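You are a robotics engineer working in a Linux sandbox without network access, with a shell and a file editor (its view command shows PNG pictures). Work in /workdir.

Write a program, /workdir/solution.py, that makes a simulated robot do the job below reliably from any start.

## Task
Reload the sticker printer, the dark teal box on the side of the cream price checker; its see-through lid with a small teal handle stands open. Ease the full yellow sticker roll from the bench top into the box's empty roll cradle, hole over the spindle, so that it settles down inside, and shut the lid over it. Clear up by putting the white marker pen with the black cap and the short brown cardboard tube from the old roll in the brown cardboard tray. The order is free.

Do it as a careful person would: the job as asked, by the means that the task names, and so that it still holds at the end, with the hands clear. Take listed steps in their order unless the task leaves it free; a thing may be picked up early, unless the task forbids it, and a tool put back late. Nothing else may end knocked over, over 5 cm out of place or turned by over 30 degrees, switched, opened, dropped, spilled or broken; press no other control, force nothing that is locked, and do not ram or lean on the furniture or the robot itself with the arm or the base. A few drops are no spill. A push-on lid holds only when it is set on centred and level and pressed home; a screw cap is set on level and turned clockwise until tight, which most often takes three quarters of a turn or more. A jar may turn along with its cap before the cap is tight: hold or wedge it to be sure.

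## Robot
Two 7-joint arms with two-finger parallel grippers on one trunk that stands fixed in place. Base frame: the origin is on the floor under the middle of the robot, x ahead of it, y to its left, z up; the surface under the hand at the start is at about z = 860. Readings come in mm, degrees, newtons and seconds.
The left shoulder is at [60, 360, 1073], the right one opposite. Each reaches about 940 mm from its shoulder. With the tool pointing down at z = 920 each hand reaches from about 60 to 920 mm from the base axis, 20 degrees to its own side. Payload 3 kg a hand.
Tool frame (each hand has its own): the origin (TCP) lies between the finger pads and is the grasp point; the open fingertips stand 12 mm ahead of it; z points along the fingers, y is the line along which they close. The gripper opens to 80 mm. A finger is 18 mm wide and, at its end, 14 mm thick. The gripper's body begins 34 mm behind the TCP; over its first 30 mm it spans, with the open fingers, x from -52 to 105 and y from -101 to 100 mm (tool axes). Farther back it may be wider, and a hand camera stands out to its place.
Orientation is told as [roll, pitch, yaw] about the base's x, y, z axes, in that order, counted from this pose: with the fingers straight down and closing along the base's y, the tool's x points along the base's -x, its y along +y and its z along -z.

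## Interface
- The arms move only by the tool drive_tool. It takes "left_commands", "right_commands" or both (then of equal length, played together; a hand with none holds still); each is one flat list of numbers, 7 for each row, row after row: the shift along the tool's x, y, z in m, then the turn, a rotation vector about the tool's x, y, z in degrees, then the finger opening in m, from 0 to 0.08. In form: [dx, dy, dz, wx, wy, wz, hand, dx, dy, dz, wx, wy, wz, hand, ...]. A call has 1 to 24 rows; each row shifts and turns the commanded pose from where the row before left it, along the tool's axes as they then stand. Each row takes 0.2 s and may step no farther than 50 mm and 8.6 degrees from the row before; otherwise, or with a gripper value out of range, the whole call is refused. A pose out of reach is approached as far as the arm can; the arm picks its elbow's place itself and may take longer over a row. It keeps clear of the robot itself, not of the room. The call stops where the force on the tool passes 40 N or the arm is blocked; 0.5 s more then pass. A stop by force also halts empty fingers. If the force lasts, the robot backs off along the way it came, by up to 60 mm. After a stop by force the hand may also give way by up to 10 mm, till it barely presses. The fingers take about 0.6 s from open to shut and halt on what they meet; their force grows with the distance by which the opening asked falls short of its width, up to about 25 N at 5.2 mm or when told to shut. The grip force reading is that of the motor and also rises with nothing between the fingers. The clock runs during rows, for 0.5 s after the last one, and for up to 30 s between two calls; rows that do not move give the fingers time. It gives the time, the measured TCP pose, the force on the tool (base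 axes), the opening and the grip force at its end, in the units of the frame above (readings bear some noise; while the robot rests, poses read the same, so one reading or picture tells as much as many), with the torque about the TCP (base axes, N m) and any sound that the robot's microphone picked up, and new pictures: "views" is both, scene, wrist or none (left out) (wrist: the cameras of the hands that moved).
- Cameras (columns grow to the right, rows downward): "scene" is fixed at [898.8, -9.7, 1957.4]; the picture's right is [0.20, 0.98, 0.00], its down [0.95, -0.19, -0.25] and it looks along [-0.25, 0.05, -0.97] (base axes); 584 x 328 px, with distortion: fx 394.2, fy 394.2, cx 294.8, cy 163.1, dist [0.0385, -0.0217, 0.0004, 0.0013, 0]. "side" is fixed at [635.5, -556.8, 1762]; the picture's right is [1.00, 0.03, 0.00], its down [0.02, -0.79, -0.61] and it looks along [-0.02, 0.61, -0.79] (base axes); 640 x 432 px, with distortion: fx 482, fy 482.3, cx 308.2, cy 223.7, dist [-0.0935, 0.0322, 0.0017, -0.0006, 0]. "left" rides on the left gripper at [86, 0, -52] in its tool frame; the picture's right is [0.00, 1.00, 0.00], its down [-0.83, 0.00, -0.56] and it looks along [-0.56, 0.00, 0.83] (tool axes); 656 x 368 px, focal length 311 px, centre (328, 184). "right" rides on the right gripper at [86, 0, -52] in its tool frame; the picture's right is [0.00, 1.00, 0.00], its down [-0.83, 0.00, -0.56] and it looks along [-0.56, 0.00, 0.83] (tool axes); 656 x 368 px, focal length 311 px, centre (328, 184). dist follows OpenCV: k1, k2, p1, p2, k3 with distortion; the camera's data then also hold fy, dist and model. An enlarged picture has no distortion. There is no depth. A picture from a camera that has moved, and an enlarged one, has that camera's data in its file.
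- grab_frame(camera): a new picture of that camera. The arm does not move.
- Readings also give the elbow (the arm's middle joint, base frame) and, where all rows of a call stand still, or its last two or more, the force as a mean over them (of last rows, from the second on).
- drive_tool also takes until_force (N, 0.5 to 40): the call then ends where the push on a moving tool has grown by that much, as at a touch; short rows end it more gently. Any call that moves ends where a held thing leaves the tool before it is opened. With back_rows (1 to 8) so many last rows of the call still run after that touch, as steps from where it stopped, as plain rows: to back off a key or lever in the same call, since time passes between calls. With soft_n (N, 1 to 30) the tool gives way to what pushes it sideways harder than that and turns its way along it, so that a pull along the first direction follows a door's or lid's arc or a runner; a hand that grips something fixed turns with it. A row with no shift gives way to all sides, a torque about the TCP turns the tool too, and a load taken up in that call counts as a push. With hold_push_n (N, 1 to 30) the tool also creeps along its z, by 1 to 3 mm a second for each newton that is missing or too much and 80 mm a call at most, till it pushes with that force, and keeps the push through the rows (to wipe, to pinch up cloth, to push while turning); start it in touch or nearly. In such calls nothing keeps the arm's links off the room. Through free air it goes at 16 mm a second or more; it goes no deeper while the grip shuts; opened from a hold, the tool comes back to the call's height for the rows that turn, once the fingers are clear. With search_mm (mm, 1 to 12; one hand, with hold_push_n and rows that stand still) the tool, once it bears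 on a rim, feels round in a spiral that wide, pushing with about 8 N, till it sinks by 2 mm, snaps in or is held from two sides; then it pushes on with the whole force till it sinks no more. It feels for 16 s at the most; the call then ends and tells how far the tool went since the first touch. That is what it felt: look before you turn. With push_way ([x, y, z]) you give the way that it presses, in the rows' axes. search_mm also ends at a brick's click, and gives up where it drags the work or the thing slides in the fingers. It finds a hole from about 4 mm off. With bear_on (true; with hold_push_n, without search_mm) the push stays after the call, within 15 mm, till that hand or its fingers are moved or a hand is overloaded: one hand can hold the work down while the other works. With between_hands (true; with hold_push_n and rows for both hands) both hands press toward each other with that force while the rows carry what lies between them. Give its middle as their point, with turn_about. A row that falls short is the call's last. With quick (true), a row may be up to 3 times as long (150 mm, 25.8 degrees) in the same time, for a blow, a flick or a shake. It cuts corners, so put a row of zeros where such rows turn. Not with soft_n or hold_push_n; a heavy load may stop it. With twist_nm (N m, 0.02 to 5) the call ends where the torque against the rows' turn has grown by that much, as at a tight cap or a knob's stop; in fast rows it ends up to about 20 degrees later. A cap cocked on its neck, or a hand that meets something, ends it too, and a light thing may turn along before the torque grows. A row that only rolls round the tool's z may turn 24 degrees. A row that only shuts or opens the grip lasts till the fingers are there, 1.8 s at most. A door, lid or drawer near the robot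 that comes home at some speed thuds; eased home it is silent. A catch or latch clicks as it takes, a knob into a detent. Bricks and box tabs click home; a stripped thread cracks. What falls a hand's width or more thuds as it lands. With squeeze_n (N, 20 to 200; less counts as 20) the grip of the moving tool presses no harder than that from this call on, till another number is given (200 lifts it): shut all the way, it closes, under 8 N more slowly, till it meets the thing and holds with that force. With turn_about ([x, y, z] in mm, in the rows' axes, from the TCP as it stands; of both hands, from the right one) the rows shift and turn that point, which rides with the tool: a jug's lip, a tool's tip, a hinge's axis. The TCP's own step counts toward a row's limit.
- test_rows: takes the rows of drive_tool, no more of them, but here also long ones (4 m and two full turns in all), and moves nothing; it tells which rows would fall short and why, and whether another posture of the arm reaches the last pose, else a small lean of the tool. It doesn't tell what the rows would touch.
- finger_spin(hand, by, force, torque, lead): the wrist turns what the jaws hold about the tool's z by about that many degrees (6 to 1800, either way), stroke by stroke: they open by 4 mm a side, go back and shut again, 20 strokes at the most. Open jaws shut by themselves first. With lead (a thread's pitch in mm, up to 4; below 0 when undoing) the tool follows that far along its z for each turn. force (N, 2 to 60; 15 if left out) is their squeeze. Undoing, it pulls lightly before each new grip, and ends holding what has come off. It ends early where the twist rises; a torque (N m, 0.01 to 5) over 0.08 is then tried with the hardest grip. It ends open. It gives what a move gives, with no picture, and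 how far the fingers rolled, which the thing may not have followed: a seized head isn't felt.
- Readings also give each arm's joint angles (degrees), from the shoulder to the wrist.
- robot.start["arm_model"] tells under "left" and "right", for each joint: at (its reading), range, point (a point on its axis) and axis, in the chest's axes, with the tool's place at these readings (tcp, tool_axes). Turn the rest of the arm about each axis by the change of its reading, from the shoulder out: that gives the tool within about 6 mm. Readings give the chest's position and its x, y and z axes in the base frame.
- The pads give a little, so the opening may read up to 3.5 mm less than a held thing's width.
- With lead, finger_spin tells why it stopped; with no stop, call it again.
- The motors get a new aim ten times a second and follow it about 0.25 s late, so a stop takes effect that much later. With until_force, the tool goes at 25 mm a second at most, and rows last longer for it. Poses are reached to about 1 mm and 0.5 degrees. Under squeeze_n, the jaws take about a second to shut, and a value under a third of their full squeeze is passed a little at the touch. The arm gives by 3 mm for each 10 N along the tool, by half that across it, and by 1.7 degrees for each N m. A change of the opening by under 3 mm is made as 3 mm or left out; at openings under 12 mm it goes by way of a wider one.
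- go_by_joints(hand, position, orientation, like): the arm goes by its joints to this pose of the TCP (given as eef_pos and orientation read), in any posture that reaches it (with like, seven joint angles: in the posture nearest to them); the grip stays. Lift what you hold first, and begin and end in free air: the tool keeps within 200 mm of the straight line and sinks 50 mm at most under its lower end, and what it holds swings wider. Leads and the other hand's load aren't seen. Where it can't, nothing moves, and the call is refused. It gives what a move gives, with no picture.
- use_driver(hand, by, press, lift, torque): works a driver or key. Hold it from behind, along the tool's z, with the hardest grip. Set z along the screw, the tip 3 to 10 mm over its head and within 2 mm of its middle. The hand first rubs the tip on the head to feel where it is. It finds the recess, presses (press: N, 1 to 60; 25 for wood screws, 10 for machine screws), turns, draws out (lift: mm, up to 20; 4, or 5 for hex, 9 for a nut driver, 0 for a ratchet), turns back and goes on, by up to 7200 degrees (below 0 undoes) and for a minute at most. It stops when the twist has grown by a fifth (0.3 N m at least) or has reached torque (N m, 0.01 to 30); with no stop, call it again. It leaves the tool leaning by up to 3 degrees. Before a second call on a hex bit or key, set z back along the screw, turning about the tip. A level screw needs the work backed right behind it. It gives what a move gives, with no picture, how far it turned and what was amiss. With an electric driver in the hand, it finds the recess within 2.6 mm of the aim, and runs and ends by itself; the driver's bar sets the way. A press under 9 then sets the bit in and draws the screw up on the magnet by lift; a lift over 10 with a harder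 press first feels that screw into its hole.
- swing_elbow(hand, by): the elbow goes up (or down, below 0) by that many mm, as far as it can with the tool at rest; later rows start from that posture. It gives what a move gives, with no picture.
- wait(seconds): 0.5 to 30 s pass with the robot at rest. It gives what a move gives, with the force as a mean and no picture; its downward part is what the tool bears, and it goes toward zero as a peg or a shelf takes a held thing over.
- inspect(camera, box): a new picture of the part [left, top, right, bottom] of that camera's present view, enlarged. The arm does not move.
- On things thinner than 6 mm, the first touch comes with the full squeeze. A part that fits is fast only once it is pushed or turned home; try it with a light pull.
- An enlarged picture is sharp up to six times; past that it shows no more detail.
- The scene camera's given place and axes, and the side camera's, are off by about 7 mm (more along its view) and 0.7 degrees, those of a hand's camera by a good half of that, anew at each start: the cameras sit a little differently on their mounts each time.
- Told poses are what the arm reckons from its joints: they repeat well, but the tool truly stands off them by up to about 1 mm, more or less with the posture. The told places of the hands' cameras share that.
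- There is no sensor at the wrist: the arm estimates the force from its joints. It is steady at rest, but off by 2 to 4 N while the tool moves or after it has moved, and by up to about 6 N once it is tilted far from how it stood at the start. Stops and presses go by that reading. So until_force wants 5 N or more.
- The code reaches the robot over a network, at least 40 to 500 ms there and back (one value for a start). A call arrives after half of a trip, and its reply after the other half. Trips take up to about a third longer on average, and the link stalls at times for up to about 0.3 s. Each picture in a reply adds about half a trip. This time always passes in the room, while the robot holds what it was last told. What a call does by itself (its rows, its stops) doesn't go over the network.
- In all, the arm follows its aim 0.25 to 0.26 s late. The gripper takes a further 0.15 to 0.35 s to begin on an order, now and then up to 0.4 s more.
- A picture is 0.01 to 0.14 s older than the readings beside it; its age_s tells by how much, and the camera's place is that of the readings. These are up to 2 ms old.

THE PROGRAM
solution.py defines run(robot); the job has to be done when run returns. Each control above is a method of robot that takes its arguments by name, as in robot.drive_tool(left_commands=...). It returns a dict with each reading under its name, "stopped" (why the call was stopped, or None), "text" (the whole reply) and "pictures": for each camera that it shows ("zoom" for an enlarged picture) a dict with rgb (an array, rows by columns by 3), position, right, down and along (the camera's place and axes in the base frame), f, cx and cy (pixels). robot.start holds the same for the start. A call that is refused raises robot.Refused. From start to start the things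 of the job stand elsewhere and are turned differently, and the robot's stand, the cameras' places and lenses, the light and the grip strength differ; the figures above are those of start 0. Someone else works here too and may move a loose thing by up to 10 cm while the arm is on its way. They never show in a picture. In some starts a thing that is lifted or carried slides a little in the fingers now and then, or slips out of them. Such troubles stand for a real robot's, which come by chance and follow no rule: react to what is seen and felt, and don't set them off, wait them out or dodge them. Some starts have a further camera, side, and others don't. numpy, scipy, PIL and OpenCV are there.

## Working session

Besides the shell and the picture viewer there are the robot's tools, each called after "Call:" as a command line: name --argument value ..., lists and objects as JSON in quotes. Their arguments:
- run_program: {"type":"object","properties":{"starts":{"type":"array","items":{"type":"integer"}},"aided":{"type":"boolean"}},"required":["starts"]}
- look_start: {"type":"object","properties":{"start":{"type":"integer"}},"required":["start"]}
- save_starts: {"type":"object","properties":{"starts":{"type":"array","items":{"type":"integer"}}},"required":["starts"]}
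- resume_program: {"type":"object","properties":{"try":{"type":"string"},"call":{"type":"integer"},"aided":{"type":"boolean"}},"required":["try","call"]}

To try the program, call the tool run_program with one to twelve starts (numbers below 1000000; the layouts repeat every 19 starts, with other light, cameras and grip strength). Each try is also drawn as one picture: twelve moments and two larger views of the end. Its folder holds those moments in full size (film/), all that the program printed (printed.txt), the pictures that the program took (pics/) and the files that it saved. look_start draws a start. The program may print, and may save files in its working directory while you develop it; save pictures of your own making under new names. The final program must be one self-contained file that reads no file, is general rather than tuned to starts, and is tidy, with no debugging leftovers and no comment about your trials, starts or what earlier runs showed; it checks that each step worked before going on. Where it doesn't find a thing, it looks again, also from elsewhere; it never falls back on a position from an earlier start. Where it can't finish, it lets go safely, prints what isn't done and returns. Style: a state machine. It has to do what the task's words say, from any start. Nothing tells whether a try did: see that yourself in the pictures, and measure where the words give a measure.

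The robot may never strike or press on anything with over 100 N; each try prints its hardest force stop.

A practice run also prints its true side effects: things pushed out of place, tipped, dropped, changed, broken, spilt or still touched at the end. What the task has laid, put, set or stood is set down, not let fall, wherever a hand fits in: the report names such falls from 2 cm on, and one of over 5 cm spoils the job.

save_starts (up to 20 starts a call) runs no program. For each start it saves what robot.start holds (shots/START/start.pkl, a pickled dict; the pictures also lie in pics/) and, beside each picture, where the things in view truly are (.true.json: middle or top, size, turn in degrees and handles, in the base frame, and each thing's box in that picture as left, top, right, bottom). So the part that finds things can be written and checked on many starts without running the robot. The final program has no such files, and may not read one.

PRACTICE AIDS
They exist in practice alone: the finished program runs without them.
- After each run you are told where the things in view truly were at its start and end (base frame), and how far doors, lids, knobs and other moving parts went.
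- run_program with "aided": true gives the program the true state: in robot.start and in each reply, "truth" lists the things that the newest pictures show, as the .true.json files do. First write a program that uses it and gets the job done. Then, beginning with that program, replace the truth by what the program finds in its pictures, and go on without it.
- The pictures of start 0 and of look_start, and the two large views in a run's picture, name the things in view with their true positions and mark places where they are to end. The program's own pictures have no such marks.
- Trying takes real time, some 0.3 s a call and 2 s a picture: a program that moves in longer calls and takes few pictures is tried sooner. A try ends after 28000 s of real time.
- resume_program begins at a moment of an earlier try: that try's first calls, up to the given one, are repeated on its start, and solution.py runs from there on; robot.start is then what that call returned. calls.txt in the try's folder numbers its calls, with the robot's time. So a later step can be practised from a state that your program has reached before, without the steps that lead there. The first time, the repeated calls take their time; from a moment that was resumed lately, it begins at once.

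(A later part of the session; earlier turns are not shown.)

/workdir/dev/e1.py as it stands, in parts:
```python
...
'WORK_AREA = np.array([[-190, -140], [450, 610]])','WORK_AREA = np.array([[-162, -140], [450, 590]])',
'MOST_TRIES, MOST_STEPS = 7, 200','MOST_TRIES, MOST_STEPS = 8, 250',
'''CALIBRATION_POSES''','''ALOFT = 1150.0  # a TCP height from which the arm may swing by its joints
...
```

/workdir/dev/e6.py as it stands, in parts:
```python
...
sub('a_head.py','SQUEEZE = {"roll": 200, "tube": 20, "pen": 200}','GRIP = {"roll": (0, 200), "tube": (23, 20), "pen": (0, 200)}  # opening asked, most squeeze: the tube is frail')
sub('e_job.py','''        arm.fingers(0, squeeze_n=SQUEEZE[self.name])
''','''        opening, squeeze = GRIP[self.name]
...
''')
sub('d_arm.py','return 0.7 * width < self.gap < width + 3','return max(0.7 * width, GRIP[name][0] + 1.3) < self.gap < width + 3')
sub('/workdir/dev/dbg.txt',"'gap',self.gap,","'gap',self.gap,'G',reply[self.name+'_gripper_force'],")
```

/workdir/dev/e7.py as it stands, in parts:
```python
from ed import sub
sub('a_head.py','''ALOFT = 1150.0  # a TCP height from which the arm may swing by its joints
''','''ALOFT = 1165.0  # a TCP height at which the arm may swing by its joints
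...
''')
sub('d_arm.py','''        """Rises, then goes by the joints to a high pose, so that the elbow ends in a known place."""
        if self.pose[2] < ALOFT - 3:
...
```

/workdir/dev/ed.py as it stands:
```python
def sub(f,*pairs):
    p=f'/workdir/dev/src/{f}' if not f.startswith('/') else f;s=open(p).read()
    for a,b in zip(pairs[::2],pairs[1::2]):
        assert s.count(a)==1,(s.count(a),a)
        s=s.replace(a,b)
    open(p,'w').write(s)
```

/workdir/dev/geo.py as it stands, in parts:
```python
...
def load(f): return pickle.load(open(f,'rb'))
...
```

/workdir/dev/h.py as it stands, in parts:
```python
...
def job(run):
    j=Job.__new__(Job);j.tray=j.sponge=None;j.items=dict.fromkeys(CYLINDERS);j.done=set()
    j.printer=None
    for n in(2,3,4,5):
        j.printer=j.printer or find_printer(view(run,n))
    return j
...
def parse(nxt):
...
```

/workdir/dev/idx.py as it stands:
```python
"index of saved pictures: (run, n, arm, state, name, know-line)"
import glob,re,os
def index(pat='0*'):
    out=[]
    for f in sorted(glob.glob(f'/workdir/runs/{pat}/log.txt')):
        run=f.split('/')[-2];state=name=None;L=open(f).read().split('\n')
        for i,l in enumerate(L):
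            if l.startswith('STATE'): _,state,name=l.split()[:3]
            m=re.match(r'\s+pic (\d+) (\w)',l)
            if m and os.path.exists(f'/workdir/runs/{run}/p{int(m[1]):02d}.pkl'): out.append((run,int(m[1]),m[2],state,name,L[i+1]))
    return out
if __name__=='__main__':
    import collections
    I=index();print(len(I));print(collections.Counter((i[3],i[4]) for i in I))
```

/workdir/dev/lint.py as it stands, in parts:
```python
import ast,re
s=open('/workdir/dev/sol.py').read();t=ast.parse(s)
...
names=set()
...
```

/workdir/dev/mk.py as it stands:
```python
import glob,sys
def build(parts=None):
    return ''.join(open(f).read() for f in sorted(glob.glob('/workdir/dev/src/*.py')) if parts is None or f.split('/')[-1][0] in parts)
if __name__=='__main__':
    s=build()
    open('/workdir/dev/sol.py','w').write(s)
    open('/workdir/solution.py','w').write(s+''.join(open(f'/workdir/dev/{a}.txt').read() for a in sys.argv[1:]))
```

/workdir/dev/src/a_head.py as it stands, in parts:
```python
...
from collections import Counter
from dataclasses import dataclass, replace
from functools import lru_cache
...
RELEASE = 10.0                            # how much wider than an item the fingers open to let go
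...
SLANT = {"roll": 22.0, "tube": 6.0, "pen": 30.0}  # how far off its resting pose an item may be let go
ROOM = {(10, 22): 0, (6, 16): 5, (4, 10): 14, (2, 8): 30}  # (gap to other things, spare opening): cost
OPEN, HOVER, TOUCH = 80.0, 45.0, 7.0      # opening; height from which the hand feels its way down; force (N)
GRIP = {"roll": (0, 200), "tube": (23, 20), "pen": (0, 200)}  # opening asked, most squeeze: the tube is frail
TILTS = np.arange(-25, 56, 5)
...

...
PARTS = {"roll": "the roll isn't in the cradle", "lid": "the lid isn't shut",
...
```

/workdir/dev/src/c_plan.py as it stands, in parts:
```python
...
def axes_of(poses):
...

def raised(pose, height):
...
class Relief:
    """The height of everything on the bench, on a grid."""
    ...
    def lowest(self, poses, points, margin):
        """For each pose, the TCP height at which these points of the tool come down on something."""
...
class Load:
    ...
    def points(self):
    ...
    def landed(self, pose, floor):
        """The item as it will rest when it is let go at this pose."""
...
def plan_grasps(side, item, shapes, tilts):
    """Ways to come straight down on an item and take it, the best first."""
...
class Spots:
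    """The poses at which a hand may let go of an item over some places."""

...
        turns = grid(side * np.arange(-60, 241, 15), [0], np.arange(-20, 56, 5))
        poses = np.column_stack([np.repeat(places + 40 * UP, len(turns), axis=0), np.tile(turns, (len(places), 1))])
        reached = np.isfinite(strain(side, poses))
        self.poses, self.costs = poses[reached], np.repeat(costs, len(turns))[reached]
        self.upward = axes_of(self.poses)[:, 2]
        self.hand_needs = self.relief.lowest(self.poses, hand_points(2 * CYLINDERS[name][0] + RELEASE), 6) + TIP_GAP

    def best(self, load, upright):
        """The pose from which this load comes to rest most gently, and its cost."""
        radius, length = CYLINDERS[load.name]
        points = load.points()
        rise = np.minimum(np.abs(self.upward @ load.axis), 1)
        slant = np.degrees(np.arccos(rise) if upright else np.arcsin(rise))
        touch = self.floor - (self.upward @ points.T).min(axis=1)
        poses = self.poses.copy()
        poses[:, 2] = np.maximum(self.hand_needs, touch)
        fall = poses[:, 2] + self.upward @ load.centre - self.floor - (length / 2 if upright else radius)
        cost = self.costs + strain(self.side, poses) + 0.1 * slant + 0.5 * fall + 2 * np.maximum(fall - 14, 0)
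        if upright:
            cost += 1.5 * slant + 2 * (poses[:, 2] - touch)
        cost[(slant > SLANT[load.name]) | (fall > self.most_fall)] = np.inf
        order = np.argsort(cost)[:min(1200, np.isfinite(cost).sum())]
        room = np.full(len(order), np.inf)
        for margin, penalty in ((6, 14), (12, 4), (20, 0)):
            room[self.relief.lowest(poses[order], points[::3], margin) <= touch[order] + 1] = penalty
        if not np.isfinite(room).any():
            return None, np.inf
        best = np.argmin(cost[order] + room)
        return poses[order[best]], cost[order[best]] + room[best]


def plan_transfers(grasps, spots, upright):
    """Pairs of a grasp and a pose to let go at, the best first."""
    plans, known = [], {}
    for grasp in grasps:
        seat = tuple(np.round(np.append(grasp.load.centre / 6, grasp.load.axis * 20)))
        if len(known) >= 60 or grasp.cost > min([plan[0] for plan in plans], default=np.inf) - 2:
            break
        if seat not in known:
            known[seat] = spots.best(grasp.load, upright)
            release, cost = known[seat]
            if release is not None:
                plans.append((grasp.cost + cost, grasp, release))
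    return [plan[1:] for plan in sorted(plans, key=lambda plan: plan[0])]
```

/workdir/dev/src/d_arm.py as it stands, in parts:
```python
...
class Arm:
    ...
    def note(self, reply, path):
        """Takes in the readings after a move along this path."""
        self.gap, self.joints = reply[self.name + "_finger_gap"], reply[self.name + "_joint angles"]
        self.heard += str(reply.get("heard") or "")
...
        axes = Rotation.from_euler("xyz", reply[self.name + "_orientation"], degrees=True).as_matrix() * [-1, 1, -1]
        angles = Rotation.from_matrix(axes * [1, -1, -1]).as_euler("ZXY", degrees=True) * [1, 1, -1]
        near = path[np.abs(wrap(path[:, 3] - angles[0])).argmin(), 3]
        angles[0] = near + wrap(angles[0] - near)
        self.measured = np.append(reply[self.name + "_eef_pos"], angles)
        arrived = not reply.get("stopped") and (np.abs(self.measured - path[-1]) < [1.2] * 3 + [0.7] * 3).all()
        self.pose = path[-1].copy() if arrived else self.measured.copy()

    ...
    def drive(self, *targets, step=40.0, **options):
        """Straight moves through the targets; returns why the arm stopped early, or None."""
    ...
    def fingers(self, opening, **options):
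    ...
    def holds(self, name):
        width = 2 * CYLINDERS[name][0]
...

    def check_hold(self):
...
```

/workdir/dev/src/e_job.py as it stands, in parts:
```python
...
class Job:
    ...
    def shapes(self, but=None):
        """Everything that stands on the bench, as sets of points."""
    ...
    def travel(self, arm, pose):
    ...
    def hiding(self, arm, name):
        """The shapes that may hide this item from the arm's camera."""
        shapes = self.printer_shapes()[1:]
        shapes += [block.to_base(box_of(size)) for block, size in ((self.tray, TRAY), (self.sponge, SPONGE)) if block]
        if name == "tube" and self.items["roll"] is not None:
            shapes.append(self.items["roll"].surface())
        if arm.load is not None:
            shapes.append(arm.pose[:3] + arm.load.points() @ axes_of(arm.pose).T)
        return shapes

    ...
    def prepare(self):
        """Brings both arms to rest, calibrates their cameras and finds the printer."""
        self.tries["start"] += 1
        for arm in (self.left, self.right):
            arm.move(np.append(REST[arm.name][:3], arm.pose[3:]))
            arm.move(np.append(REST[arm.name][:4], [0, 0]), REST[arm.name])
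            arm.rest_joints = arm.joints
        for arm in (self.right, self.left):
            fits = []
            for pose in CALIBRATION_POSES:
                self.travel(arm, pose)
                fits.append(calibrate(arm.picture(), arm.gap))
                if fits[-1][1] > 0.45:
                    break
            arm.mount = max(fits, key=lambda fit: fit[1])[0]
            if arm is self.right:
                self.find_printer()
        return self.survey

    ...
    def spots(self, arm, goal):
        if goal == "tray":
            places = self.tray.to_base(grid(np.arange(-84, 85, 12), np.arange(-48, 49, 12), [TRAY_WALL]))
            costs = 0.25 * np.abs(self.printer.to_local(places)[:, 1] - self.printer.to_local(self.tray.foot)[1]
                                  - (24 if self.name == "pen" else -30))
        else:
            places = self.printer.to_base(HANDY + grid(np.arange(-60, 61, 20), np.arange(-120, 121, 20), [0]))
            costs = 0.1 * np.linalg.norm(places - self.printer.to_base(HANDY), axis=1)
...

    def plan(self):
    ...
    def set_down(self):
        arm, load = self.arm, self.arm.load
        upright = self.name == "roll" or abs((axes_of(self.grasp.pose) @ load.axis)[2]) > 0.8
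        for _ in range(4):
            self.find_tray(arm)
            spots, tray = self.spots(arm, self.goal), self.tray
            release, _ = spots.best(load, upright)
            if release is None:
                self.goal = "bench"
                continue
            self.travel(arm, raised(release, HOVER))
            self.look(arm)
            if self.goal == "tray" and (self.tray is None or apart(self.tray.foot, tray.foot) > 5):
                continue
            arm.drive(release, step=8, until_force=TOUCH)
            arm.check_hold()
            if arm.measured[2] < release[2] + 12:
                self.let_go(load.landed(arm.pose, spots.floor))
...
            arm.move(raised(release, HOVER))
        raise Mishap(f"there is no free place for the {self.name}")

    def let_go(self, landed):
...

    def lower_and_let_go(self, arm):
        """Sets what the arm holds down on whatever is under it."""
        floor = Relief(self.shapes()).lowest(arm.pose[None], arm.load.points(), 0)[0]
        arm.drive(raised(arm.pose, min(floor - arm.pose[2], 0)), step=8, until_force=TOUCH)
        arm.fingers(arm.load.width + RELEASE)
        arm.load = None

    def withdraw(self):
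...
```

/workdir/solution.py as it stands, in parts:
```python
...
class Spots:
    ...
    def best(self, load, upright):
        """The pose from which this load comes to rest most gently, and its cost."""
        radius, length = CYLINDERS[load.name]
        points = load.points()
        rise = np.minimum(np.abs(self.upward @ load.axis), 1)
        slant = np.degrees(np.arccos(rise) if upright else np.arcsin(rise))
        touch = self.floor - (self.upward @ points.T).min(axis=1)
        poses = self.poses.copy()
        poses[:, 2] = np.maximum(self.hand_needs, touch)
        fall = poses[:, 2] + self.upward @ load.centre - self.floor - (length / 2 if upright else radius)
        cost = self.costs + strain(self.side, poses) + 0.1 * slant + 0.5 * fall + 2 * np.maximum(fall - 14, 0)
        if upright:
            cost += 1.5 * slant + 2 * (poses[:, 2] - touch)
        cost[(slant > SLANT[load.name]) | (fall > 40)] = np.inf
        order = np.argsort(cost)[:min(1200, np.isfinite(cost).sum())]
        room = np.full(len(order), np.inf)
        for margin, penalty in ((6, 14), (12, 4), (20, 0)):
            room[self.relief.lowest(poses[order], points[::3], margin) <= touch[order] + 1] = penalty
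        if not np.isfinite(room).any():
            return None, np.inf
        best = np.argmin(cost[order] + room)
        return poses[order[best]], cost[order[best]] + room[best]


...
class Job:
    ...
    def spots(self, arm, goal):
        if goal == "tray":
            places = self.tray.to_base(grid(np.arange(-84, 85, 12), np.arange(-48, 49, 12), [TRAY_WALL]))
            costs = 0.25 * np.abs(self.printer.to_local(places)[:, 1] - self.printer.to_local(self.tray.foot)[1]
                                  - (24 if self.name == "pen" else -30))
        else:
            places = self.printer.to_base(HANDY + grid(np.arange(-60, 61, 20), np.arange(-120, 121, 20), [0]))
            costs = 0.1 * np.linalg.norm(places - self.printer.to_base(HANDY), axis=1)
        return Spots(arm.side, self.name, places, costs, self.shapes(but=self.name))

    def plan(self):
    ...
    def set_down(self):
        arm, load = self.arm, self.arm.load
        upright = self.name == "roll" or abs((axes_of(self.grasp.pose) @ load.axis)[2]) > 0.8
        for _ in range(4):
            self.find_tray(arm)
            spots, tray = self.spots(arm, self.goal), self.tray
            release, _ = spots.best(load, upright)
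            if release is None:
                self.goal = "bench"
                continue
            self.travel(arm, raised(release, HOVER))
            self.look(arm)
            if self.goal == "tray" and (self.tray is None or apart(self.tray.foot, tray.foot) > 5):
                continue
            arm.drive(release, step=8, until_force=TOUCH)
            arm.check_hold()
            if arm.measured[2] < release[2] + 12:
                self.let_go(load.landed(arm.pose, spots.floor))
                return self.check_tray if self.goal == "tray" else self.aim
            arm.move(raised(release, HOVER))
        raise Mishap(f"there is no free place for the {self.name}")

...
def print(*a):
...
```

```bash
cd /workdir/dev; python3 - <<'EOF'
from ed import sub
sub('c_plan.py','''    """The poses at which a hand may let go of an item over some places."""

    def __init__(self, side, name, places, costs, shapes):
        self.side, self.floor, self.relief = side, places[0, 2], Relief(shapes)
''','''    """The poses at which a hand may let go of an item over some places."""

    def __init__(self, side, name, places, costs, shapes, most_fall):
        self.side, self.floor, self.relief, self.most_fall = side, places[0, 2], Relief(shapes), most_fall
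''','(fall > 40)','(fall > self.most_fall)')
sub('e_job.py','''        return Spots(arm.side, self.name, places, costs, self.shapes(but=self.name))
''','''        most_fall = GENTLE_FALL if self.tries[self.name] < MOST_TRIES / 2 else MOST_FALL
        return Spots(arm.side, self.name, places, costs, self.shapes(but=self.name), most_fall)
''','return self.check_tray if self.goal == "tray" else self.aim','return self.check_tray if self.goal == "tray" else self.choose')
sub('a_head.py','''SLANT = {''','''GENTLE_FALL, MOST_FALL = 17.5, 40.0       # how far an item's middle may sink when it is let go
SLANT = {''','MOST_TRIES, MOST_STEPS = 8, 250','MOST_TRIES, MOST_STEPS = 10, 350')
sub('d_arm.py','''        self.heard += str(reply.get("heard") or "")
''','''        self.heard += str(reply.get("heard") or "")
        self.lost = "left the tool" in str(reply.get("stopped"))
''','''        return max(0.7 * width, GRIP[name][0] + 1.3) < self.gap < width + 3
''','''        return not self.lost and max(width - 6, GRIP[name][0] + 1.3) < self.gap < width + 3
''')
EOF
grep -h "gap" ../runs/0{10,11,14,17}*/log.txt | grep -o "gap [0-9.]* G [0-9.]*" | awk '$4>12 && $2>1 {print int($2)}' | sort -n | uniq -c | tr '\n' ' '; echo
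cat > t27.py <<'EOF'
from h import *
from idx import *
import types
from collections import Counter
for run,n in(('017_start106',6),('017_start103',6),('010_start11',10)):
    nxt=[i for i in index(run) if i[1]==n][0][5];it,tray=parse(nxt)
    j=job(run);j.items,j.tray,j.name,j.tries=it,tray,'pen',Counter()
    for rep in range(3):
        pen=j.items['pen'];print(run,'pen',pen.centre,round(pen.yaw))
        for side,goal in((1,'tray'),(-1,'tray'),(1,'bench'),(-1,'bench')):
            sp=j.spots(types.SimpleNamespace(side=side),goal)
            p=plan_transfers(plan_grasps(side,pen,j.shapes(but='pen'),TILTS),sp,False)
            if p:break
        G,rel=p[0];print('  ',side,goal,G.pose,rel,(rel[:3]+axes_of(rel)@G.load.centre)[2]-sp.floor-9)
        if goal=='tray':break
        j.items['pen']=G.load.landed(rel,sp.floor)
EOF
python3 t27.py
```

```text
     39 15      38 16      25 19      30 25      24 26      16 49      43 50      44 51 
017_start106 pen [780.9 244.8 869. ] 296
   1 bench [774.3 258.3 874.5 116.    0.   15. ] [695.6 174.5 874.5 -15.    0.   15. ] 3.2117930004460504e-07
017_start106 pen [681.1 178.4 869. ] 165
   1 bench [681.1 178.4 875.3 -15.    0.   25. ] [695.6 174.5 875.3 -15.    0.   25. ] 4.4264368170843227e-07
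017_start106 pen [695.6 174.5 869. ] 165
   1 tray [655.  185.4 875.8 -15.    0.   40. ] [918.7 205.9 900.1   0.    0.   30. ] 14.03709822124506
017_start103 pen [779.1 240.  869. ] 262
   1 tray [784.9 281.6 875.3  82.    0.  -25. ] [891.4 183.6 894.5 180.    0.  -20. ] 12.592545264326645
010_start11 pen [765.4 169.7 869. ] 292
   1 bench [754.2 197.5 872.5 112.    0.    0. ] [681.  175.2 872.5 -15.    0.    0. ] 0.0
010_start11 pen [652.  182.9 869. ] 165
   1 bench [652.  182.9 875.3 -15.    0.   25. ] [701.  175.  875.3 -15.    0.   25. ] 4.4264368170843227e-07
010_start11 pen [701. 175. 869.] 165
   1 tray [660.4 185.9 875.8 -15.    0.   40. ] [916.1 205.  900.1   0.    0.   30. ] 14.03709822124506
```

```bash
cd /workdir/dev; python3 - <<'EOF'
from ed import sub
sub('c_plan.py','if len(known) >= 60 or','if len(known) >= (60 if plans else 400) or')
EOF
time python3 t27.py
```

```text
017_start106 pen [780.9 244.8 869. ] 296
   1 tray [762.5 282.5 874.9 116.    0.  -20. ] [906.7 206.2 894.5 180.    0.  -20. ] 16.603880038862826
017_start103 pen [779.1 240.  869. ] 262
   1 tray [784.9 281.6 875.3  82.    0.  -25. ] [891.4 183.6 894.5 180.    0.  -20. ] 12.592545264326645
010_start11 pen [765.4 169.7 869. ] 292
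   1 tray [745.9 217.9 874.9 102.    0.  -20. ] [904.1 205.3 894.5 180.    0.  -20. ] 16.603880038862826
real	0m5.125s
user	0m6.176s
sys	0m0.235s
```

```bash
cd /workdir/dev; python3 - <<'EOF'
from ed import sub
sub('e_job.py','''        for arm in (self.left, self.right):
            if arm.load is not None:
                self.lower_and_let_go(arm)
            if arm.pose''','''        for arm in (self.left, self.right):
            self.put_back(arm)
            if arm.pose''',
'''    def lower_and_let_go(self, arm):
        """Sets what the arm holds down on whatever is under it."""
        floor = Relief(self.shapes()).lowest(arm.pose[None], arm.load.points(), 0)[0]
        arm.drive(raised(arm.pose, min(floor - arm.pose[2], 0)), step=8, until_force=TOUCH)
        arm.fingers(arm.load.width + RELEASE)
        arm.load = None
''','''    def put_back(self, arm):
        """Sets what the arm still holds down where it was taken, or else on whatever is under it."""
        if arm.load is not None:
            with suppress(Mishap, self.robot.Refused):
                self.travel(arm, raised(self.grasp.pose, HOVER))
        if arm.load is not None:
            floor = Relief(self.shapes()).lowest(arm.pose[None], arm.load.points(), 0)[0]
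            arm.drive(raised(arm.pose, min(floor - arm.pose[2], 0)), step=8, until_force=TOUCH)
            self.let_go(None)
''','''                if arm.load is not None:
                    self.lower_and_let_go(arm)
                arm.rest''','''                self.put_back(arm)
                arm.rest''')
sub('a_head.py','from dataclasses','from contextlib import suppress\nfrom dataclasses')
EOF
python3 mk.py dbg; python3 lint.py; cp sol.py good_018.py
```

```text
(no output)
```

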